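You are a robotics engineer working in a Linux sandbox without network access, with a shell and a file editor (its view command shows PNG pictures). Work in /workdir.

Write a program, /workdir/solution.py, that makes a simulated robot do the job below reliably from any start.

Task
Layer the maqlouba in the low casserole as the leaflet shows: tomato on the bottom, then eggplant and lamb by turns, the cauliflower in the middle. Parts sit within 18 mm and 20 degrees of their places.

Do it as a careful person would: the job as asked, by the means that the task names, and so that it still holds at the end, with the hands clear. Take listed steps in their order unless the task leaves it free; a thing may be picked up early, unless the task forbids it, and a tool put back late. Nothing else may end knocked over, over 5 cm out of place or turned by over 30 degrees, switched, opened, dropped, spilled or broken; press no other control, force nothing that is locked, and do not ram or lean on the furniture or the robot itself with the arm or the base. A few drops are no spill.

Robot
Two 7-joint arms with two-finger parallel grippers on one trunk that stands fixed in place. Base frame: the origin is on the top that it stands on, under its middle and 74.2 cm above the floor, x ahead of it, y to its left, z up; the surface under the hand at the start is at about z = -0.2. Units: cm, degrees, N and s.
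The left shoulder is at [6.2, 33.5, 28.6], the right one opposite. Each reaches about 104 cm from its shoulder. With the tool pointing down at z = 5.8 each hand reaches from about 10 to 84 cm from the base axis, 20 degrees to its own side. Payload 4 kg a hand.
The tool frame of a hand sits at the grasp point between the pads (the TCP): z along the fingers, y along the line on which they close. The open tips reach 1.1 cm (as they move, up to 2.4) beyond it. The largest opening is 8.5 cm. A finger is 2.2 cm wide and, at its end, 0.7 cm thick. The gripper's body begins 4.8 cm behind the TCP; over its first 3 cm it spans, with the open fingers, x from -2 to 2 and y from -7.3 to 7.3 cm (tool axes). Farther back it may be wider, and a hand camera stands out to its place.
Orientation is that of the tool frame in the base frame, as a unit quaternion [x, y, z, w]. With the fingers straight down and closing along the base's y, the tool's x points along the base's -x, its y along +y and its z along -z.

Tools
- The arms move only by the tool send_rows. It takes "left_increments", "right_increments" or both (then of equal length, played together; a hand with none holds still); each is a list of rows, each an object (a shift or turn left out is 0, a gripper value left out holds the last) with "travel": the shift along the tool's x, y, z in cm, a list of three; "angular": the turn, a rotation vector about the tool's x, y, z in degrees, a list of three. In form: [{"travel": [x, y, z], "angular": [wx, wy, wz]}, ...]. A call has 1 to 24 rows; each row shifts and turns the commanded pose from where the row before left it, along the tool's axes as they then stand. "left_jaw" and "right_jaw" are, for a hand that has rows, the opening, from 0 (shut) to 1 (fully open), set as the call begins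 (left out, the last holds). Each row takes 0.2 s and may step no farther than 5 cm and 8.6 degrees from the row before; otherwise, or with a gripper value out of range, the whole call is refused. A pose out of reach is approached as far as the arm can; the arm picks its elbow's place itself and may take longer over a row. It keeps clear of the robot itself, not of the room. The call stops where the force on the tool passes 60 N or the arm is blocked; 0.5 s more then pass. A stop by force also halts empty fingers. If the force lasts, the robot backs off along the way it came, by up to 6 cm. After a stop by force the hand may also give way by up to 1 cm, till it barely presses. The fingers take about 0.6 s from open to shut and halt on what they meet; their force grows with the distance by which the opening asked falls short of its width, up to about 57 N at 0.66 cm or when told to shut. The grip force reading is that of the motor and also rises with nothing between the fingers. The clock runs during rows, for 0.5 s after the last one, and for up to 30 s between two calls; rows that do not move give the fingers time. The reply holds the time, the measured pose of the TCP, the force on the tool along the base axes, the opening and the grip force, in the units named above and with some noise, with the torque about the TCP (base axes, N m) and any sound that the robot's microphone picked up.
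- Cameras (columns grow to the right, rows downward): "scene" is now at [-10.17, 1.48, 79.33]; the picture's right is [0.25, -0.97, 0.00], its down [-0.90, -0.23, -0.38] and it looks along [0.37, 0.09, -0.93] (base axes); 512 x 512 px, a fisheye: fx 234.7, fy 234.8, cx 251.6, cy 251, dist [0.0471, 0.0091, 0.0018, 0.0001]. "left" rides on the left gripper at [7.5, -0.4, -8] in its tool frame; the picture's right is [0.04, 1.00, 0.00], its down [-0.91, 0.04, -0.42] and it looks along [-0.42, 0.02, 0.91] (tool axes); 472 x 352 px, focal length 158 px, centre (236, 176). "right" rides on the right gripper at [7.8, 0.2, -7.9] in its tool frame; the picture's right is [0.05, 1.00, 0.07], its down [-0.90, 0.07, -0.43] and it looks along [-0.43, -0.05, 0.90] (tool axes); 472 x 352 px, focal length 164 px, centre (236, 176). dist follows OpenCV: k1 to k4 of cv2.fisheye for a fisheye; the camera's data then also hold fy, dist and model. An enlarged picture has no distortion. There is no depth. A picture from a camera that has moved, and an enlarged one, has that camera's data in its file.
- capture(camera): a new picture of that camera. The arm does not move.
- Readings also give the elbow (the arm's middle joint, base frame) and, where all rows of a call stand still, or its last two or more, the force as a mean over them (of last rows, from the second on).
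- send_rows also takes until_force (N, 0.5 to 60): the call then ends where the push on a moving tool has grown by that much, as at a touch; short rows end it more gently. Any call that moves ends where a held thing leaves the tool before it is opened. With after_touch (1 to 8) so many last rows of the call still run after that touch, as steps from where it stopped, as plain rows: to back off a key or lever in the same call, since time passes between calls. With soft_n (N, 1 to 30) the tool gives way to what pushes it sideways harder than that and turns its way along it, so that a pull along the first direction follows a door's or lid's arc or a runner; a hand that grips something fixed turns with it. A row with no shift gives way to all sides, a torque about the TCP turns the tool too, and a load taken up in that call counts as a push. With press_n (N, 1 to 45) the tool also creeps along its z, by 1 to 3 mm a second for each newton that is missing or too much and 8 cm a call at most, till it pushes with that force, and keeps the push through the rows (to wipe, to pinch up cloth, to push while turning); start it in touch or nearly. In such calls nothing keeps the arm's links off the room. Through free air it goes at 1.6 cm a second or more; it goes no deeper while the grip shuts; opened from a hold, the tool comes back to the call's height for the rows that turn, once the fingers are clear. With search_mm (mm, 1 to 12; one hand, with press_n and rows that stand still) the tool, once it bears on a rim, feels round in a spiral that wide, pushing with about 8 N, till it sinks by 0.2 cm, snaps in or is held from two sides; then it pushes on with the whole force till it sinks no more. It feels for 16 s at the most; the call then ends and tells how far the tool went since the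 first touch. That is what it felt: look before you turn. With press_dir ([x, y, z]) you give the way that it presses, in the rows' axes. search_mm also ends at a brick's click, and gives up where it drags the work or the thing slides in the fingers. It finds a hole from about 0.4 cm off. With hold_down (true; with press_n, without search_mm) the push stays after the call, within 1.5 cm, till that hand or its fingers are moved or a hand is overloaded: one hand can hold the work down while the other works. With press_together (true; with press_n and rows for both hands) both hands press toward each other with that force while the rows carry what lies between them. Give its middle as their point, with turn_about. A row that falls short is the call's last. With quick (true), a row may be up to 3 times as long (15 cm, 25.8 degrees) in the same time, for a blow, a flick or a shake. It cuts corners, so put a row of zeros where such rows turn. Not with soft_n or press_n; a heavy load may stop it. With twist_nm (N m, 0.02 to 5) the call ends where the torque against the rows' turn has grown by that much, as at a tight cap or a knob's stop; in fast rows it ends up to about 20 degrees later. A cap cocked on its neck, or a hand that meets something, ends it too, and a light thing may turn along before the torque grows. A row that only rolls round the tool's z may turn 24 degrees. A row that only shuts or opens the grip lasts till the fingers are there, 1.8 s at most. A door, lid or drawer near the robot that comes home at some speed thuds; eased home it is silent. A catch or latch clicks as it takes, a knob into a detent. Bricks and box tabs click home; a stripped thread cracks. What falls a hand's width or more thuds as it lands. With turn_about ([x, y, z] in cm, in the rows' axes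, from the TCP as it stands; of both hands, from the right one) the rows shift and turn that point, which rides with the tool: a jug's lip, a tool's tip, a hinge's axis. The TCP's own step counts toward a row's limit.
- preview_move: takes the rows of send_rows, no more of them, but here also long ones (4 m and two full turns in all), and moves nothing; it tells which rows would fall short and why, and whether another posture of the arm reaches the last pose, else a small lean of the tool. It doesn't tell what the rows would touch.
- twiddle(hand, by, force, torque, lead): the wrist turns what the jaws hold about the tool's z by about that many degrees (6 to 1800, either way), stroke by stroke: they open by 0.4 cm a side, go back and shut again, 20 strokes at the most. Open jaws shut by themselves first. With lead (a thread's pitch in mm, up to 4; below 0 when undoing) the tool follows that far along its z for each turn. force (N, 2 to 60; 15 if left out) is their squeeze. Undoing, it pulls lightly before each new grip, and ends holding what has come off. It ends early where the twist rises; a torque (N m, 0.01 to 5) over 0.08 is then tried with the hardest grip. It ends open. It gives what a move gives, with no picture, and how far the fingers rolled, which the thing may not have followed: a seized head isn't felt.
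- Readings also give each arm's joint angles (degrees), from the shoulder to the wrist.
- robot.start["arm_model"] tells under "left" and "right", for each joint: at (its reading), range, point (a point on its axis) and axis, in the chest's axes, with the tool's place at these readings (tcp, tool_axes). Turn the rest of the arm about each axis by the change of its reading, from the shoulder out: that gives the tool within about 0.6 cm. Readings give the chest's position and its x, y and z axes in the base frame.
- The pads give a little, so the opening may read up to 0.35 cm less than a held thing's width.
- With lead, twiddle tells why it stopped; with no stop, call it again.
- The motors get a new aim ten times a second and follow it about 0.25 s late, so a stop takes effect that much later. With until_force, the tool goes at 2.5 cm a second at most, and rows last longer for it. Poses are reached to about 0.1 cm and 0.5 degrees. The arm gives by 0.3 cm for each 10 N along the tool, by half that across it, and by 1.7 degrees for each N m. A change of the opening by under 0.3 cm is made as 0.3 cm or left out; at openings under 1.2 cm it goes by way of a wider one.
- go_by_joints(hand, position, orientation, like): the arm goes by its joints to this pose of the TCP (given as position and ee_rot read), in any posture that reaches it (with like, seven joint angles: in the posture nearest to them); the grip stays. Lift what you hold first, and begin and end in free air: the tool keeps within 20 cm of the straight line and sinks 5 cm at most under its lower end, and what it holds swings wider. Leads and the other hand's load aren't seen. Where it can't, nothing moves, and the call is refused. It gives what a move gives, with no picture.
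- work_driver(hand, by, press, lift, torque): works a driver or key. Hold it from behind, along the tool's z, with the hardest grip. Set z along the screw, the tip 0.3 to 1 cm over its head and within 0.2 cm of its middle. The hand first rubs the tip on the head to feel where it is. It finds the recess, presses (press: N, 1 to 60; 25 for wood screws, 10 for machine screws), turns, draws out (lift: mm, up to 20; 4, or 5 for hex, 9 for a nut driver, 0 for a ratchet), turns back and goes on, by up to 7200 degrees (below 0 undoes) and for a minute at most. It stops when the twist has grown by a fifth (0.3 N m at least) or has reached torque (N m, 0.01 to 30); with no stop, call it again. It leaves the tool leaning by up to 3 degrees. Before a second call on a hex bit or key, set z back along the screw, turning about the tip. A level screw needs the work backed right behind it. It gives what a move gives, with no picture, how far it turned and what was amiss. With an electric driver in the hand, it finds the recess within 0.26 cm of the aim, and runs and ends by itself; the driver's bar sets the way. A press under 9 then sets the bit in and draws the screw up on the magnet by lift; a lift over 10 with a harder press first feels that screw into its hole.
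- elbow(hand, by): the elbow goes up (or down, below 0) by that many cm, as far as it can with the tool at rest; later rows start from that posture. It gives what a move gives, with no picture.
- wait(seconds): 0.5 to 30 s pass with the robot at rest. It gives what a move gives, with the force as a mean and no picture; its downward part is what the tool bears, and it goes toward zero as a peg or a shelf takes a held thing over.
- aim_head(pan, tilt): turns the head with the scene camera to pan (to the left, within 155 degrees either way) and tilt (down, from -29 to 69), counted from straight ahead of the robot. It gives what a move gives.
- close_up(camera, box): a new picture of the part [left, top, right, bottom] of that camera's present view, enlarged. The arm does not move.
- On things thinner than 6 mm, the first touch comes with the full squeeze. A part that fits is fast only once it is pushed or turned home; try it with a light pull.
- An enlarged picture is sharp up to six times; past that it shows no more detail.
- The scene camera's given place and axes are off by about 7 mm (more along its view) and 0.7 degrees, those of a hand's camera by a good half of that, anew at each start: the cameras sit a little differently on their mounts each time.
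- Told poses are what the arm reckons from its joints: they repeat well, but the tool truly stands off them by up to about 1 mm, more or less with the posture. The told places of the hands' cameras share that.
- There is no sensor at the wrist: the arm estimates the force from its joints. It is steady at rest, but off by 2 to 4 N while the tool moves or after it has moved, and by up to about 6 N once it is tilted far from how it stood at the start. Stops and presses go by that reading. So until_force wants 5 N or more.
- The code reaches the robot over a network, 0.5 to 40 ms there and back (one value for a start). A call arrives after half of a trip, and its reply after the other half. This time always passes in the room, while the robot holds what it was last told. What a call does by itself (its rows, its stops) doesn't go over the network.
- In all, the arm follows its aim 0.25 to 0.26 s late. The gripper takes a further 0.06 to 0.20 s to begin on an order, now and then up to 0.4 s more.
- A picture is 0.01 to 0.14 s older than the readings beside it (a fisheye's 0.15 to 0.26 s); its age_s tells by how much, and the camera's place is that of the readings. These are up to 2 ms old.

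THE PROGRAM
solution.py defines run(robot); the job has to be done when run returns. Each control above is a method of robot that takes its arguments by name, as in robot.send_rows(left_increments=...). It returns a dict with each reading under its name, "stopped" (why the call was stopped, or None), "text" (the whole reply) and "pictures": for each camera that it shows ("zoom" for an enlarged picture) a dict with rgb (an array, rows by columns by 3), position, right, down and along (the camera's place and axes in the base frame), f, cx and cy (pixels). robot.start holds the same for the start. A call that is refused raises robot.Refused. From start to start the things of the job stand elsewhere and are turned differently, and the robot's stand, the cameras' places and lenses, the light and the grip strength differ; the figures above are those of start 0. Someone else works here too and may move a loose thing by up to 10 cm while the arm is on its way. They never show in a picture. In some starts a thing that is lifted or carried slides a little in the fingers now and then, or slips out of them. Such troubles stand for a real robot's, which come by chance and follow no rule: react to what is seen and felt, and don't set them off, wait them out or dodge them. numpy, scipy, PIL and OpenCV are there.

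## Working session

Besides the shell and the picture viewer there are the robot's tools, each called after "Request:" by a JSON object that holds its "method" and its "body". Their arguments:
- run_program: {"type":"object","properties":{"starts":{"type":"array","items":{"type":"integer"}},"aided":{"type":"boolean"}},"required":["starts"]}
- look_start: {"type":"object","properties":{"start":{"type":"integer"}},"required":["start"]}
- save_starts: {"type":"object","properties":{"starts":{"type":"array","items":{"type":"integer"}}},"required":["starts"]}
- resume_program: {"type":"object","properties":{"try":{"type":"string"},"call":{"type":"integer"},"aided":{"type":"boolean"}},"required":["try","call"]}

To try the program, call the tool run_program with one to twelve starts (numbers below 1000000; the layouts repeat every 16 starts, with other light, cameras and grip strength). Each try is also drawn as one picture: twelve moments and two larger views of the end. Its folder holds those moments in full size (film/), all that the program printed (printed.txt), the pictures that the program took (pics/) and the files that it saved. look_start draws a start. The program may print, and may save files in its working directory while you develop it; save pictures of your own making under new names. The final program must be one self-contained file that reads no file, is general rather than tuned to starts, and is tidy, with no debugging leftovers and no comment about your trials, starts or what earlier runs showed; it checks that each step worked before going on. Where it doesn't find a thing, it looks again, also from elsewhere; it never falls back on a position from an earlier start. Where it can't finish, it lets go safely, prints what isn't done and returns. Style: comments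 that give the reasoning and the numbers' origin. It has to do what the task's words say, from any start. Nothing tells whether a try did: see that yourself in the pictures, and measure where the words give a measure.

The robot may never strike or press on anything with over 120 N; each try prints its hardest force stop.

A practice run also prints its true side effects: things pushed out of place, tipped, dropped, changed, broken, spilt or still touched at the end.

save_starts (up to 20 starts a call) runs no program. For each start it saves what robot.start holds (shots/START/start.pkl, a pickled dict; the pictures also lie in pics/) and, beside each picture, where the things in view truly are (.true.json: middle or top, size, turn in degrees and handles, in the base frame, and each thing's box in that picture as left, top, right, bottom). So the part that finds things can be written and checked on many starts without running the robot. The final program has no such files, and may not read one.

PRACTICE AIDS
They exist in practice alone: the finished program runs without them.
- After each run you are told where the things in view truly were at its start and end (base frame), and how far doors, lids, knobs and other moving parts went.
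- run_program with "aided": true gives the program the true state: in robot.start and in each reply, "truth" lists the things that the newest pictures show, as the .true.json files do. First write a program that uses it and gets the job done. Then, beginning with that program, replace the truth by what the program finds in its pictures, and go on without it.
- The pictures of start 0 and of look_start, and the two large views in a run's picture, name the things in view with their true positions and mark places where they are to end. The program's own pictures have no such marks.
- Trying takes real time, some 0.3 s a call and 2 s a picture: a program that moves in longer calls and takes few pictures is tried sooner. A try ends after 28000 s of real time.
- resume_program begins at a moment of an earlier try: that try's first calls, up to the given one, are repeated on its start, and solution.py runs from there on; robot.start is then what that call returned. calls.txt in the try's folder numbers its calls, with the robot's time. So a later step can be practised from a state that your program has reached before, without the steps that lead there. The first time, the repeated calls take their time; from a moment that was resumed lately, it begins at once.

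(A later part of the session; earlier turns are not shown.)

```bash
    def resting_pose(self, arm):
        """A roomy pose that leaves the casserole and the table's middle to the other arm."""
        distance, direction, roll = grid((24, 30), around(70, 10), (-45, 0, 45))
        level = np.zeros_like(roll)
        position, axes = arm.from_polar(
            np.column_stack([distance, direction, level + 20, level, level, roll]))
        from_middle = segment_distance(at_height(position, 0), at_height(self.pot.rim, 0),
                                       at_height(self.other(arm).shoulder, 0))
        cost = (self.cost(arm, position, axes, FULL_OPENING, passing=True)
                + (np.minimum(from_middle - 38, 0) / 10) ** 2
                + (np.abs(direction) + np.abs(roll)) / 500)
        return position[np.argmin(cost)], axes[np.argmin(cost)]


'''
open('src/c_world.py','w').write(s)
E
cat > src/f_plan.py <<'E'
# --------------------------------------------------------------------------------------------
# Planning: what is to be moved next, how to grip it and how to lay it down
# --------------------------------------------------------------------------------------------
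# How far under a piece's width the jaws are told to close. This gives 3 to 6 N, below the 7 N
# at which soft food keeps a dent; the pieces weigh well under 1 N.
SQUEEZE = {'tomato': 0.6, 'eggplant': 0.3, 'lamb': 0.5, 'cauliflower': 0.35}
LIFT = 4.0          # the first way off its seat goes along a piece's own axis
DETOUR = 5.0        # the cost of putting a piece down outside to grip it anew


@dataclass
class Grasp:
    cost: float
    position: np.ndarray
    axes: np.ndarray
    upward: np.ndarray      # the normal of the face that the piece lies on
    width: float
    opening: float
    held: Piece             # the piece in the tool frame


@dataclass
class Release:
    cost: float
    position: np.ndarray
    axes: np.ndarray


def in_place(piece, place):
    """The task allows 1.8 cm and 20 degrees; the rest of that is left for errors of measurement.
    Slices are alike on both faces, and only the lamb has a length."""
    turned = np.abs(wrap(angle_between(piece.axes.T, place.axes.T), 180))
    return (piece.kind == place.kind and norm(piece.centre - place.centre) < 1.3
            and turned[2] < 15 and (piece.kind != 'lamb' or max(turned[0], piece.tilt) < 15))


def lies_on(upper, lower):
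    return (upper.centre[2] > lower.centre[2] + 0.4
            and level_distance(upper.centre, lower.centre) < (upper.size[1] + lower.size[1]) / 2)


def open_places(world):
    return [(step, place) for step, place in world.pot.places()
            if not any(in_place(piece, place) for piece in world.inside)]


def next_places(world):
    """The open places of the leaflet's first unfinished step."""
    places = open_places(world)
    return [place for step, place in places if step == places[0][0]]


def in_the_way(world):
    """The topmost piece in the casserole that is out of place or lies on one that is, or None."""
    strays = [piece for piece in world.inside
              if not any(in_place(piece, place) for _, place in world.pot.places())]
    return max((piece for piece in world.inside
                if any(piece is stray or lies_on(piece, stray) for stray in strays)),
               key=lambda piece: piece.centre[2], default=None)


def plan_release(world, arm, held, width, source=None):
    """The cheapest pose at which to let go of a piece: over one of the next places, or else over
    a clearing. `source` is where the piece lies now, if it hasn't been taken yet."""
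    targets = [(0.0, place, (0, 180) if held.kind == 'lamb' else np.arange(0, 360, 15))
               for place in next_places(world) if place.kind == held.kind]
    # One regrip turns a chunk by at most a quarter, so it may have to rest on a side first.
    for tip in LAMB_RESTS[:3 if held.kind == 'lamb' else 1]:
        lying = replace(held, axes=turn(tip))
        for clearing in sorted(world.clearings, key=lambda point: effort(arm, point))[:3]:
            targets.append((DETOUR * (1 + 2 * any(tip)) + 3 * effort(arm, clearing),
                            replace(lying, centre=clearing + lying.extent(UP) * UP),
                            np.arange(0, 360, 30)))
    best = Release(BLOCKED, None, None)
    for detour, target, spins in targets:
        if detour >= best.cost:
            continue
        # A piece may be let go a little tilted or off its place if that gives the hand room.
        spin, slack, offset = grid(spins, around(20, 10.0), around(0.6, 0.3))
        axes = (turn_about(UP, spin) @ target.axes @ held.axes.T
                @ turn_about(np.array([0, 1, 0]), slack))
        position = (target.centre + offset[:, None] * unit(at_height(target.axes[:, 1], 0))
                    - axes @ held.centre)
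        # The piece or the pads, whichever hang lower, end just over the surface.
        down = -axes[:, 2]
        pads = tip_reach(width) * down[:, 2] + np.abs(down[:, :2]) @ [PAD_HALF_WIDTH, width / 2]
        position[:, 2] = (target.centre[2] - target.extent(UP) + 0.15
                          + np.maximum(down @ held.centre + held.extent(down), pads))
        cost = (detour + (slack / 12) ** 2 + (offset / 0.6) ** 2 + (1 - down[:, 2])
                + world.cost(arm, position, axes, width + 0.6, held, source)
                + world.strain(arm, at_height(position, world.travel_height(arm)), axes) / 2
                + world.distrust(arm, position, axes))
        if source is None:      # of nearly equal poses, the nearest
            cost += (level_distance(position, arm.position) / 60
                     + norm(turn_vector(arm.axes.T @ axes)) / 300)
        i = np.argmin(cost)
        if cost[i] < best.cost:
            best = Release(cost[i], position[i], axes[i])
    return best


def grasps(world, arm, piece):
    """For each way of holding a piece, the grasp with most room."""
    standing = np.argmax(np.abs(piece.axes[2])) if piece.kind == 'lamb' else 2
    upward = piece.axes[:, standing] * np.sign(piece.axes[2, standing])
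    height = piece.size[standing]
    if piece.kind == 'lamb':
        ways = [(sign * piece.axes[None, :, i], piece.size[i])
                for i in range(3) if i != standing for sign in (1, -1)]
        upward = UP if standing != 2 and angle_between(upward, UP) < 14 else upward
    else:
        ways = [(heading(np.arange(0.0, 360, 10)) @ piece.axes.T, piece.size[0])]
    # How high over the piece's underside the pads end, and the cost of that choice.
    gaps = {'lamb': ((0.7, 0), (1.6, 0.7)), 'cauliflower': ((0.45, 0),)}.get(piece.kind,
                                                                            ((0.2, 0),))
    for (closing, width), (gap, shallow), tilt in product(ways, gaps, around(45, 7.5)):
        across = unit(np.cross(upward, closing))
        closing = np.cross(across, upward)
        axes = (np.stack([across, closing, np.cross(across, closing)], axis=-1)
                @ turn([0, tilt, 0]))
        # A tilted pad stands on a corner. Its cross-section at the height of the grip is centred
        # on the piece.
        rise, slope = max(height / 2 - gap, 0.6), np.radians(abs(tilt) + 1e-6)
        middle = min(rise / np.tan(2 * slope),
                     PAD_HALF_WIDTH / np.cos(slope) - rise * np.tan(slope))
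        side = 1 if tilt >= 0 else -1
        position = (piece.centre + (gap - height / 2) * upward
                    + side * (PAD_HALF_WIDTH * axes[..., 0] - middle * across)
                    - tip_reach(width - SQUEEZE[piece.kind]) * axes[..., 2])
        above = at_height(position + LIFT * upward, world.travel_height(arm))
        common = (shallow + (tilt / 30) ** 2 + world.distrust(arm, position, axes)
                  + world.cost(arm, above, axes, width + 1.8, target=piece) / 2
                  + 6 * closing[:, 2] ** 2)
        options = []
        for opening, narrow in ((width + 1.8, 0), (width + 0.9, 0.6)):
            cost = common + narrow + world.cost(arm, position, axes, opening, target=piece)
            if piece.ledge is not None and gap < BOARD_THICKNESS:
                finger = np.abs(unit(piece.ledge) @ axes)[:, :2] @ [1.5, opening / 2 + 1.3]
                cost += np.clip(finger + 0.3 - norm(piece.ledge), 0, 1) * 3
            i = np.argmin(cost)
            options.append(Grasp(cost[i], position[i], axes[i], upward, width, opening,
                                 piece.moved(-position[i] @ axes[i], axes[i].T)))
        yield min(options, key=lambda grasp: grasp.cost)


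def plan_grasp(world, arm, piece):
    """The grasp for which taking the piece and laying it down cost least together, or None."""
    best, least = None, BLOCKED
    for grasp in sorted(grasps(world, arm, piece), key=lambda each: each.cost):
        if grasp.cost >= least:
            break
        total = grasp.cost + plan_release(world, arm, grasp.held, grasp.width, piece).cost
        if total < least:
            best, least = grasp, total
    return best


def effort(arm, point):
    """Roughly how awkward a point is for an arm; it works best some 45 cm from its foot."""
    return ((level_distance(point, arm.shoulder) - 45) / 25) ** 2


E
sed -i 's/^from functools import lru_cache/from functools import lru_cache\nfrom itertools import product/' src/a_head.py
sed -i 's/^FULL_OPENING = 8.5/FULL_OPENING = 8.5\nPAD_HALF_WIDTH = 1.1/' src/b_arm.py
cat > src/g_job.py <<'E'
# --------------------------------------------------------------------------------------------
# The job
# --------------------------------------------------------------------------------------------
class Job:
    def __init__(self, robot):
        self.robot = robot
        self.arms = [Arm(robot, side) for side in ('left', 'right')]
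        self.world = None
        self.resting = []       # arms that are out of the other's way
        self.empty = []         # points at which a close look found nothing
        self.searches = 0

    # ---- moving --------------------------------------------------------------------------

    def travel(self, arm, position, axes):
        """Go to a pose over the things on the table; empty fingers open on the way."""
        clear = self.world.travel_height(arm)
        if arm.position[2] < clear - 1.5:
            arm.go(arm.line(at_height(arm.position, clear)))
        try:
            arm.go(self.world.route(arm, position, axes),
                   FULL_OPENING if arm.held is None else None)
        except Setback:
            self.world.failed.append((arm, position, axes))
            raise
        finally:
            arm.raise_elbow()

    def rest(self, arm):
        if arm not in self.resting:
            self.travel(arm, *self.world.resting_pose(arm))
            self.resting.append(arm)

    def use(self, arm):
        self.rest(self.world.other(arm))
        self.resting = [self.world.other(arm)]
        return arm

    def bother(self, arm, point):
        """The effort of bringing something from a point, more for each failure there."""
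        failures = sum(each is arm and level_distance(position, point) < 8
                       for each, position, _ in self.world.failed)
        return effort(arm, point) + effort(arm, self.world.pot.rim) / 2 + 0.6 * failures

    def arm_for(self, point):
        return self.use(min(self.arms, key=lambda arm: self.bother(arm, point)
                            + 0.3 * (arm in self.resting)))

    def fold(self, arm):
        """Draw a hand in and up, where it hides little and looks down on the arm's own foot. It
        comes straight in before it swings, since a wall may be near."""
        distance, direction = arm.polar()[:2]
        arm.go(arm.curve([arm.polar(), [min(distance, 36), direction, 33, 0, 0, 0]]))
        arm.raise_elbow()
        arm.go(arm.curve([arm.polar(), [18, direction, 47, 0, 0, 0], [18, 0, 47, 0, 0, 0]]))

    # ---- looking -------------------------------------------------------------------------

    def overlook(self):
        """Fold the arms; return the casserole and the leaflet as the head sees them, and enlarged
        views of the table with their middles."""
        for arm in self.arms:
            self.fold(arm)
        self.resting = []
        for pan, tilt in ((-10, 60), (25, 50), (-45, 50)):
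            self.robot.aim_head(pan=pan, tilt=tilt)
            scene = View.of(self.robot.capture(camera='scene')['pictures']['scene'])
            # The search covers what both arms reach, on the top that the robot stands on.
            pot, seen = find_rim(scene, Pot(np.array([40, 0, POT_DEPTH]), 0.97, 0), 40, 0.12)
            leaflet, read = find_leaflet(scene, pot)
            if min(seen, read) > 0.35:
                break
        else:
            raise Setback("the casserole and the leaflet aren't seen")
        tiles = []
        for back, left in product((-19, 17), (-40, 0, 40)):
            middle = at_height(pot.rim, 0) + turn_about(UP, leaflet.backward) @ [back, left, 0]
            reply = self.robot.close_up(camera='scene', box=scene.box_round(circle(middle, 25)))
            tiles.append((View.of(reply['pictures']['zoom']), middle))
        # The hands see what the mast and the arms' columns hide from the head.
        hidden = [(arm, np.array([13, np.sign(arm.shoulder[1]) * out, 0]))
                  for arm in self.arms for out in (12, 52)]
        return pot, leaflet, tiles, [(arm.view(circle(at, 22)), at) for arm, at in hidden]

    def take_stock(self, seen_pot, leaflet, head_tiles, hand_tiles):
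        """Find the food in the views from `overlook`."""
        world = self.world
        # The head camera's error shows at the casserole, unless that has been moved since.
        error = world.pot.rim - seen_pot.rim
        error *= norm(error) < 4
        world.leaflet = replace(leaflet, foot=leaflet.foot + error)
        world.outside, self.empty = [], []
        for view, middle in head_tiles:
            self.note_spots(replace(view, position=view.position + error), middle, 25)
        for view, middle in hand_tiles:
            self.note_spots(view, middle, 22)

    def note_spots(self, view, middle, span):
        """Add what a view shows outside the casserole to the known pieces."""
        world = self.world
        spots = [piece for piece in
                 spot(view, at_height(middle, world.pot.table + 2), span, world.pot.scale)
                 if world.sight_clearance(piece.centre, view.position) > -1.5
                 and world.pot.distance(piece.centre) > 0
                 and world.leaflet.distance(piece.centre) > 0
                 and world.leaflet.local(piece.centre)[0] < LEAFLET_DEPTH
                 and all(level_distance(piece.centre, point) > 2 for point in self.empty)]
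        for piece in spots:
            if piece.score > SURE_SPOT:
                world.note_free(piece.centre)
        world.outside = distinct(world.outside + spots)
        world.clearings = [point for point in world.clearings if all(
            level_distance(piece.centre, point) > 6 for piece in spots if piece.score > SURE_SPOT)]
        return spots

    def look(self, arm, point, earlier=(), height=19.0):
        """A view down on a point from another side than the earlier ones."""
        for pose in self.world.viewpoints(arm, point, height, [view.position for view in earlier]):
            try:
                self.travel(arm, *pose)
            except NoPath:
                continue
            return arm.view(circle(point, 0.55 * height))
        self.world.failed.append((arm, point, np.zeros((3, 3))))
        raise Setback("the hand can't look at a place")

    def inspect(self, arm, guess):
        """Measure a piece outside the casserole and its neighbours. If it isn't there, look over
        the surroundings for it and return None."""
        world = self.world
        point = at_height(guess.centre, world.pot.table + 2)
        views = [self.look(arm, point)]
        for _ in range(2):
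            views.append(self.look(arm, point, views))
            world.outside = [piece for piece in world.outside
                             if level_distance(piece.centre, point) > 3.2]
            spots = [piece for view in views for piece in self.note_spots(view, point, 11)]
            gauge = Gauge(views, point)
            found = []
            for piece in distinct(spots):
                same = [each.centre for each in spots if norm(each.centre - piece.centre) < 3.2]
                if len(same) > 1:
                    found.append(gauge.identify(replace(piece, centre=np.mean(same, axis=0))))
            found = distinct(filter(None, found))
            world.outside = found + [
                old for old in world.outside
                if all(level_distance(old.centre, new.centre) > 3.2 for new in found)]
            for piece in found:
                if level_distance(piece.centre, point) < 3.2:
                    piece.ledge = gauge.ledge(piece, world.pot.table + BOARD_THICKNESS)
                    return piece
            if guess.score < SURE_SPOT:
                break
        world.outside = [piece for piece in world.outside
                         if level_distance(piece.centre, point) > 3.2]
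        self.empty.append(point)
        if guess.score > SURE_SPOT:
            self.note_spots(self.look(arm, point, height=34), point, 20)
        return None

    def review(self, arm):
        """Measure all that should be in the casserole."""
        world = self.world
        middle = world.pot.floor + 2 * UP
        views = [self.look(arm, middle, height=22)]
        for _ in range(2):
            views.append(self.look(arm, middle, views, height=22))
            found, missing = recognise(world.inside, views, middle)
            places = [place for _, place in world.pot.places()]
            if not missing and all(any(in_place(piece, place) for place in places)
                                   for piece in found):
                break
            if len(views) == 2 and self.locate_pot(arm):
                return
        world.inside = found
        if missing:
            self.note_spots(self.look(arm, middle, height=40), middle, 25)

    def locate_pot(self, arm):
        """Measure the casserole anew; return whether it has moved. What is in it went along."""
        world, old = self.world, self.world.pot
        self.travel(arm, *world.over_pot(arm, 0, 26, 0))
        new, _ = fit_rim([arm.view()], old, height_doubt=0.001, camera_doubt=0.001)
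        if norm(new.rim - old.rim) < 0.3 and abs(new.far_handle - old.far_handle) < 2.5:
            return False
        world.pot = replace(new, scale=old.scale)
        axes = turn_about(UP, new.far_handle - old.far_handle)
        world.inside = [replace(piece.moved(new.rim - axes @ old.rim, axes), measured=False)
                        for piece in world.inside]
        return True

    def calibrate(self, arm):
        """Find the error of a hand camera's mounting, and with it the casserole. Views with the
        hand turned and at two heights give all but the height, which a touch of the floor adds."""
        world = self.world
        views = []
        for roll, distance, setoff in ((0, 28, 0), (-90, 19, 3), (90, 19, 3), (0, 17, 4)):
            self.travel(arm, *world.over_pot(arm, roll, distance, setoff))
            views.append(arm.told_view(circle(world.pot.rim, 17)))
        world.pot, _ = fit_rim(views, world.pot, height_doubt=1.0, camera_doubt=0.4)
        floor, axes = world.pot.floor, arm.axes
        self.travel(arm, at_height(floor, world.travel_height(arm) + 1), axes)
        arm.go(arm.line(floor + (tip_reach(2.0) + 1.8) * UP), opening=2.0)
        if not arm.feel_way_to(arm.position - 3.5 * UP):
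            raise Setback("the casserole's floor isn't felt")
        position, axes = arm.measured_pose()
        felt = position[2] - np.abs(axes[2]) @ [PAD_HALF_WIDTH, 0, tip_reach(arm.opening)]
        world.pot, arm.camera_error = fit_rim(
            views, replace(world.pot, rim=world.pot.rim + (felt - floor[2]) * UP),
            height_doubt=0.02, camera_doubt=0.4)

    def search(self):
        """Look for missing food: by turns from the head, and with the hands all over the table."""
        world = self.world
        self.searches += 1
        if self.searches % 2:
            for arm in self.arms:
                self.rest(arm)
            self.take_stock(*self.overlook())
            return
        for left, back in product((-42, -14, 14, 42), (-25, -5, 15)):
            point = world.pot.floor + turn_about(UP, world.leaflet.backward) @ [back, left, 0]
            if world.frame_distance(point) > 3:
                with suppress(Setback):
                    self.note_spots(self.look(self.arm_for(point), point, height=34), point, 20)

    # ---- handling ------------------------------------------------------------------------

    def pick(self, arm, piece):
        world = self.world
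        grasp = plan_grasp(world, arm, piece)
        if grasp is None:
            world.failed.append((arm, piece.centre, np.zeros((3, 3))))
            raise Setback(f'no grasp of the {piece.kind} has room')
        near = grasp.position + LIFT * grasp.upward
        self.travel(arm, at_height(near, max(near[2], world.travel_height(arm))), grasp.axes)
        try:
            arm.go(arm.line(near), grasp.opening)
            gauge = Gauge([arm.view(circle(piece.centre, 6))], piece.centre)
            seen = gauge.refine(piece, (1, 1, 0.01), (0.1, 0.1, 0.1))
            if norm(seen.centre - piece.centre) > 0.5 or seen.score < 0.6 * FITS[piece.kind]:
                raise Setback(f"the {piece.kind} isn't where it was")
            if arm.feel_way_to(grasp.position) > 0.3:
                raise Setback(f'a finger met something beside the {piece.kind}')
        except Setback:
            world.failed.append((arm, grasp.position, grasp.axes))
            piece.measured = False
            arm.follow(arm.line(near))
            raise
        arm.set_jaws(grasp.width - SQUEEZE[piece.kind])
        arm.held, arm.held_width = grasp.held, grasp.width
        if piece in world.inside:
            world.inside.remove(piece)
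        else:
            world.outside.remove(piece)
            if piece.ledge is None and angle_between(grasp.upward, UP) < 5:
                world.clearings.append(piece.centre - piece.extent(UP) * UP)
        arm.go(arm.line(near, step=1.0))

    def check_grip(self, arm):
        """See how the piece sits in the fingers, which it may have slid in or slipped out of."""
        world, held = self.world, arm.held
        where = held.moved(arm.position, arm.axes)
        view = arm.view(circle(where.centre, 4.5))
        view = replace(view, position=(view.position - arm.position) @ arm.axes,
                       axes=arm.axes.T @ view.axes)
        seen = Gauge([view], held.centre).in_hand(held)
        if seen is not None:
            arm.held = seen
            return
        arm.held = None
        arm.set_jaws(FULL_OPENING if arm.position[2] > world.pot.rim[2] else arm.held_width + 0.6)
        fallen = replace(where, centre=at_height(where.centre, world.pot.table + 2),
                         axes=np.eye(3), measured=False, score=1.0)
        (world.inside if world.pot.holds(fallen.centre) else world.outside).append(fallen)
        raise Setback(f"the {held.kind} isn't in the fingers")

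    def lay_down(self, arm):
        world = self.world
        height = world.travel_height(arm)
        if arm.position[2] < height - 1.5:
            arm.go(arm.line(at_height(arm.position, height)))
        for _ in range(4):
            self.check_grip(arm)
            release = plan_release(world, arm, arm.held, arm.held_width)
            if release.position is None:
                raise Setback(f'there is no room to lay the {arm.held.kind} down')
            above = at_height(release.position, height)
            if norm(above - arm.position) > 2 or norm(turn_vector(arm.axes.T @ release.axes)) > 20:
                self.travel(arm, above, release.axes)
            elif (not world.pot.holds(above) or stands_still(arm.view(), world.pot)
                  or not self.locate_pot(arm)):
                break
        else:
            raise Setback(f'the {arm.held.kind} or the casserole keeps moving')
        arm.go(arm.line(above, release.axes))
        arm.go(arm.line(release.position + 3 * UP))
        if arm.feel_way_to(release.position) > 0.7:
            world.failed.append((arm, release.position, release.axes))
            raise Setback(f'the {arm.held.kind} met something on its way down')
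        laid = replace(arm.held.moved(arm.position, arm.axes), measured=False, score=1.0)
        arm.set_jaws(arm.held_width + 0.6)
        arm.held = None
        (world.inside if world.pot.holds(laid.centre) else world.outside).append(laid)
        arm.go(arm.line(above, step=1.5))

    # ---- the order of things -------------------------------------------------------------

    def prepare(self):
        pot, leaflet, *tiles = self.overlook()
        self.world = World(self.arms, replace(pot, far_handle=leaflet.backward), leaflet)
        for arm in self.arms:
            self.rest(arm)
        for arm in self.arms:
            self.calibrate(self.use(arm))
        self.take_stock(pot, leaflet, *tiles)
        self.prepared = True

    def likeliest(self, kind):
        """The piece outside that is surest to be of a kind and easiest to bring, or None."""
        def rank(piece):
            doubt = 0 if piece.kind == kind else 2 + min(unlikeness(kind, piece.tone), 9) / 3
            return (doubt + 4 * (not piece.measured and piece.score < SURE_SPOT) - piece.score
                    + min(self.bother(arm, piece.centre) for arm in self.arms))

        def possible(piece):
            if piece.kind == kind or piece.measured:
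                return piece.kind == kind
            # Glare makes slices look pale, like the floret.
            return piece.kind == 'cauliflower' or unlikeness(piece.kind, piece.tone) > 2

        return min((piece for piece in self.world.outside
                    if possible(piece) and self.world.depth_in_free(piece.centre) > -10),
                   key=rank, default=None)

    def step(self):
        """Do the next thing; return whether the job is done."""
        world = self.world
        holding = [arm for arm in self.arms if arm.held is not None]
        if not self.prepared:
            self.prepare()
        elif holding:
            self.lay_down(holding[0])
        elif not all(piece.measured for piece in world.inside):
            working = [arm for arm in self.arms if arm not in self.resting]
            self.review(working[0] if len(working) == 1 and self.setbacks < 2
                        else self.arm_for(world.pot.rim))
        elif stray := in_the_way(world):
            self.pick(self.arm_for(stray.centre), stray)
        elif places := next_places(world):
            guess = self.likeliest(places[0].kind)
            if guess is None:
                self.search()
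                raise Setback(f'no more {places[0].kind} was in sight')
            arm = self.arm_for(guess.centre)
            piece = self.inspect(arm, guess)
            if piece is not None and piece.kind == places[0].kind:
                self.pick(arm, piece)
        else:
            return True
        return False

    def work(self):
        """Step on until the job is done or many steps have brought it no further."""
        fewest, idle = np.inf, 0
        while idle < 40 and self.setbacks < 14:
            try:
                if self.step():
                    return
            except Setback as setback:
                print(f'Trying again: {setback}.')
                self.setbacks += 1
            idle += 1
            if self.prepared and len(open_places(self.world)) < fewest:
                fewest, idle, self.setbacks = len(open_places(self.world)), 0, 0

    def wind_up(self):
        """Put down what is still held, take the hands away and tell what isn't done."""
        if self.world is None:
            print('Not done: nothing has been laid.')
            return
        for arm in self.arms:
            with suppress(Setback, self.robot.Refused):
                if arm.held is not None:
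                    arm.feel_way_to(at_height(arm.position, self.world.pot.table))
                    arm.set_jaws(arm.held_width + 0.6)
                    arm.held = None
                self.rest(arm)
        for step, place in open_places(self.world):
            print(f'Not done: step {step + 2} of the leaflet lacks a piece of {place.kind}.')


def run(robot):
    job = Job(robot)
    try:
        job.work()
    except robot.Refused as refusal:
        print(f'Stopping: {refusal}')
    job.wind_up()
E
python3 - <<'E'
s=open('/workdir/src/g_job.py').read()
s=s.replace("        self.searches = 0\n","        self.prepared = False\n        self.searches = 0\n        self.setbacks = 0       # since a piece last came to its place\n")
open('/workdir/src/g_job.py','w').write(s)
s=open('/workdir/src/a_head.py').read()
s=s.replace('''another look."""
''','''another look."""


class NoPath(Setback):
    """A pose can't be reached from here; the arm hasn't moved."""
''')
open('/workdir/src/a_head.py','w').write(s)
s=open('/workdir/src/c_world.py').read()
s=s.replace("raise Setback('no path is free')","raise NoPath('no path is free')")
open('/workdir/src/c_world.py','w').write(s)
s=open('/workdir/src/b_arm.py').read()
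s=s.replace("in the tool frame\n\n","in the tool frame\n        self.held_width = 0.0\n\n",1)
open('/workdir/src/b_arm.py','w').write(s)
s=open('/workdir/src/e_pieces.py').read()
s=s.replace('''    def ledge(self''','''    def in_hand(self, held):
        """The pose of a held piece in one view, all in the tool frame, or None if it is gone. It
        can only slide along the pads and turn between them."""
        def settle(start):
            return self.refine(self.slide(start, (1.5, 0, 1.2)), (1, 0.1, 0.15), (0.3, 5, 0.3))

        best = settle(held)
        for tilt in (-30, -15, 15, 30):
            fit = settle(replace(held, axes=turn([0, tilt, 0]) @ held.axes))
            best = fit if fit.score > best.score + 0.05 else best
        return best if best.score > 0.6 * FITS[held.kind] else None

    def ledge(self''')
s+='''def recognise(expected, views, middle):
    """Find the pieces that should be in the casserole; return those found and those missing."""
    gauge = Gauge(views, middle)
    found, lost, missing = [], [], []
    for piece in expected:
        covered = any(other.measured and lies_on(other, piece) for other in expected)
        seen = gauge.refine(piece, (1, 1, 0.02), (0.1, 0.1, 5)) if piece.measured else piece
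        if piece.measured and seen.score > (0.5 if covered else 0.8) * FITS[piece.kind]:
            found.append(seen)
        else:
            lost.append(piece)
    spots = []
    for piece in sorted(lost, key=lambda each: each.measured):
        def fits(starts):
            return [fit for fit in (gauge.fit(replace(piece, centre=start)) for start in starts)
                    if convincing(fit)
                    and all(norm(fit.centre - other.centre) > 1.0 for other in found)]

        good = fits([piece.centre])
        if not good:
            spots = spots or [each for view in views for each in spot(view, middle, 12, 1.0)]
            good = fits([each.centre for each in distinct(spots)
                         if unlikeness(piece.kind, each.tone) < UNLIKE])
        if good:
            found.append(max(good, key=lambda fit: fit.score))
        elif piece.measured and any(lies_on(other, piece) for other in found):
            found.append(piece)
        else:
            missing.append(piece)
    return found, missing


'''
s=s.replace('''def convincing(piece, share=1.0):
    """Whether a fit is good enough, if that share of the piece's outline should be in view."""
    return piece.score > share * FITS''','''def convincing(piece):
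    return piece.score > FITS''')
open('/workdir/src/e_pieces.py','w').write(s)
s=open('/workdir/src/d_see.py').read()
s=s.replace('''def find_far_handle(''','''def stands_still(view, pot):
    """Whether the part of the rim that a view from close by shows is where it was."""
    edges = Edges(view, pot.rim, 0.05)
    x, y = grid(around(1.5, 0.15), around(1.5, 0.15))
    rims = pot.rim + np.column_stack([x, y, 0 * x])
    support = np.mean([edges.support(circle(rims, pot.scale * radius, 90))
                       for radius in (RIM_RADIUS, RIM_RADIUS - RIM_WIDTH)], axis=0)
    return support.max() > RIM_SEEN / 2 and norm(rims[np.argmax(support)] - pot.rim) < 0.5


def find_far_handle(''')
open('/workdir/src/d_see.py','w').write(s)
E
cat > dev/trace.py <<'E'


# ---- development tracing (not part of the final program) ----
import sys, time, pickle, traceback
_run = run
def run(robot):
    real = sys.stdout
    sys.stdout = open('log.txt', 'w', buffering=1); np.set_printoptions(suppress=True, linewidth=220, precision=2)
    T = {}; REC = []; G = globals()
    def plain(o):
        if isinstance(o, (View, Piece, Pot, Leaflet)): return dict({k: plain(v) for k, v in o.__dict__.items()}, cls=type(o).__name__)
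        if isinstance(o, (list, tuple)): return [plain(v) for v in o]
        if isinstance(o, Arm): return o.side
        return o
    truth = []; now = [0]
    for n in ('capture', 'close_up', 'send_rows', 'elbow'):
        def mk(f, n=n):
            def g(**k):
                r = f(**k); now[0] = r.get('time', now[0])
                if n in ('capture', 'close_up') and r.get('truth'): truth[:] = r['truth']
                if r.get('stopped') and 'as much as was asked' not in r['stopped']: print('   STOP', r['stopped'][:150])
                if 'sound' in r['text'].lower(): print('   SOUND', [l for l in r['text'].split('\n') if 'sound' in l.lower()])
                if n == 'elbow': print('   elbow')
                return r
            return g
        setattr(robot, n, mk(getattr(robot, n)))
    def err(p):
        if p is None: return 'None'
        s = f'{p.kind[:4]} {p.centre} t{p.tilt:.0f} s{p.score:.2f}' + (' ledge' if p.ledge is not None else '')
        c = [t for t in truth if t['name'].startswith(p.kind)]
        if c:
            t = min(c, key=lambda t: norm(p.centre - t['centre'])); s += f" err {p.centre - t['centre']} T{t['tilt']}"
        return s
    def hook(owner, name, after):
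        f = owner[name] if isinstance(owner, dict) else getattr(owner, name)
        def g(*a, **k):
            t = time.process_time(); r = f(*a, **k); T[name] = T.get(name, 0) + time.process_time() - t; after(r, *a, **k); return r
        if isinstance(owner, dict): owner[name] = g
        else: setattr(owner, name, g)
    J = []
    hook(Job, '__init__', lambda r, j, *a: J.append(j))
    hook(Job, 'calibrate', lambda r, j, a: print('calibrate', a.side, j.world.pot, a.camera_error))
    hook(Job, 'take_stock', lambda r, j, *a: (REC.append(('stock', plain(a), plain(j.world.pot))), print('stock', j.world.leaflet, np.array(j.world.free), ' '.join(f'{p.kind[0]}({p.centre[0]:.0f},{p.centre[1]:.0f}){p.score*100:.0f}' for p in j.world.outside))))
    last = []
    hook(Gauge, '__init__', lambda r, g, v, p: last.__setitem__(slice(None), list(v)))
    hook(Job, 'inspect', lambda r, j, a, g: (REC.append(('inspect', plain([last, g, r, j.world.pot]), list(truth))), print(f'{now[0]:.0f}s inspect', a.side, g.kind[:4], g.centre, len(last), '->', err(r))))
    def pg(r, w, a, p):
        print('  grasp', r and f'c{r.cost:.2f} w{r.width:.1f} o{r.opening:.1f} lean{angle_between(r.axes[:, 2], -UP):.0f} dir{bearing(r.axes[:, 1]):.0f} held{r.held.centre} j{np.round(a.posture(r.position, r.axes)[2:])}')
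    hook(G, 'plan_grasp', pg)
    hook(G, 'plan_release', lambda r, w, a, h, wd, src=None: src is None and print('  release', f'c{r.cost:.2f}', r.position, r.axes is not None and f'lean{angle_between(r.axes[:, 2], -UP):.0f} j{np.round(a.posture(r.position, r.axes)[2:])}'))
    def ih(r, g, h):
        a = [a for a in J[0].arms if a.held is not None][0]
        REC.append(('hand', plain([g.views, h, r, a.position, a.axes]), list(truth)))
        print('  hand', r and f'd{r.centre - h.centre} r{turn_vector(r.axes @ h.axes.T).round()}', err(r and r.moved(a.position, a.axes)), f"w{a.opening - a.held_width:.2f} F{float(a.read('finger_force')):.1f}")
    hook(Gauge, 'in_hand', ih)
    hook(Gauge, 'refine', lambda r, g, p, *a, **k: a and a[0] == (1, 1, 0.01) and (REC.append(('near', plain([g.views, p, r]), list(truth))), print('  near', r.centre - p.centre, f's{r.score:.2f}')))
    hook(Arm, 'feel_way_to', lambda r, a, p: r and print('  touched, left', round(r, 2), a.read('wrist_force')))
    hook(Arm, 'set_jaws', lambda r, a, o: a.held is None and print(f"  jaws {o:.2f} -> {a.opening:.2f} F{float(a.read('finger_force')):.1f}", a.read('wrist_force')))
    hook(G, 'stands_still', lambda r, v, p: (REC.append(('still', plain([v, p, r]))), r or print('  POT?')))
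    hook(Job, 'locate_pot', lambda r, j, a: print('  locate_pot', r, j.world.pot))
    def rc(r, e, v, m):
        REC.append(('review', plain([e, v, m, r, J[0].world.pot]), list(truth)))
        pl = [p for _, p in J[0].world.pot.places()]
        print('  review', len(v), ' '.join(f"{p.kind[0]}{min(norm(p.centre - q.centre) for q in pl if q.kind == p.kind):.1f}/{p.score*100:.0f}" + ('' if any(in_place(p, q) for q in pl) else '!') for p in r[0]), 'MISSING ' * len(r[1]), '|', err(r[0][-1]) if r[0] else '')
    hook(G, 'recognise', rc)
    t0 = time.time()
    try:
        _run(robot)
    except Exception:
        traceback.print_exc(file=sys.stdout); real.write(traceback.format_exc()[-900:])
    print('cpu', {k: round(v) for k, v in T.items() if v > 1}, round(time.process_time()), 'real', round(time.time() - t0))
    pickle.dump(REC, open('rec.pkl', 'wb'))
    sys.stdout = real
E
cat > build.sh <<'E'
#!/bin/bash
cd /workdir; cat src/[a-g]_*.py > solution.py; [ "$1" = final ] || cat dev/trace.py >> solution.py; python3 -c "import ast;ast.parse(open('solution.py').read())"; wc -l solution.py
E
chmod +x build.sh; sed -i 's/^from dataclasses/from contextlib import suppress\nfrom dataclasses/' src/a_head.py; ./build.sh
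```

```text
1719 solution.py
```

Request:
{"method": "run_program", "body": {"starts": [3], "aided": true}}

```text
start 3: the program ran to its end; ended at 1223 s after 696 calls; force stops 0; side effects: eggplant slice0 broken; picture: runs/015_start3/film.png
truly, at the start (base frame, cm): low casserole middle [36.1, -4.3, 3.3], turned -85.0 degrees; tomato slice middle [30.0, -31.3, 0.8], turned -176.0 degrees; tomato slice middle [15.6, -17.5, -0.3], turned -151.0 degrees; tomato slice middle [45.2, -41.1, 0.8], turned 158.0 degrees; tomato slice middle [37.7, -25.4, 0.8], turned -134.0 degrees; tomato slice middle [23.7, -53.9, -0.3], turned 178.0 degrees; tomato slice middle [47.6, -29.1, 0.8], turned 64.0 degrees; tomato slice middle [34.3, -39.4, 0.8], turned 31.0 degrees; eggplant slice middle [18.3, 19.8, 1.1], turned -176.0 degrees; lamb chunk middle [35.7, 18.0, 1.9], turned 61.0 degrees; eggplant slice middle [26.4, 33.0, -0.1], turned 82.0 degrees; lamb chunk middle [47.8, 30.7, 0.7], turned -166.0 degrees; eggplant slice middle [40.4, 30.1, 1.1], turned -129.0 degrees; lamb chunk middle [29.2, 22.9, 1.9], turned 10.0 degrees; cauliflower floret middle [29.5, 13.5, 2.0], turned 61.0 degrees; leaflet middle [64.1, -7.9, 12.4], turned -84.0 degrees
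truly, at the end (base frame, cm): low casserole middle [36.1, -4.3, 3.3], turned -85.0 degrees; tomato slice middle [36.8, -10.7, 0.2], turned -51.0 degrees; tomato slice middle [42.6, -7.2, 0.2], turned -148.0 degrees; tomato slice middle [35.7, 3.0, 0.2], turned 177.0 degrees; tomato slice middle [30.2, -1.1, 0.2], turned -85.0 degrees; tomato slice middle [31.5, -7.9, 0.2], turned 172.0 degrees; tomato slice middle [36.4, -4.6, 0.2], turned 7.0 degrees; tomato slice middle [42.4, -0.5, 0.2], turned 7.0 degrees; eggplant slice middle [32.4, 1.5, 1.6], turned -157.0 degrees; lamb chunk middle [35.6, 18.0, 1.9], turned 61.0 degrees; eggplant slice middle [33.6, -9.9, 1.6], turned 162.0 degrees; lamb chunk middle [47.0, 30.2, 1.3], turned -166.0 degrees; eggplant slice middle [42.8, -3.9, 1.6], turned -125.0 degrees; lamb chunk middle [29.2, 22.9, 1.9], turned 10.0 degrees; cauliflower floret middle [29.5, 13.5, 2.0], turned 61.0 degrees; white cutting board middle [37.2, -34.0, -0.3], turned -88.0 degrees
```

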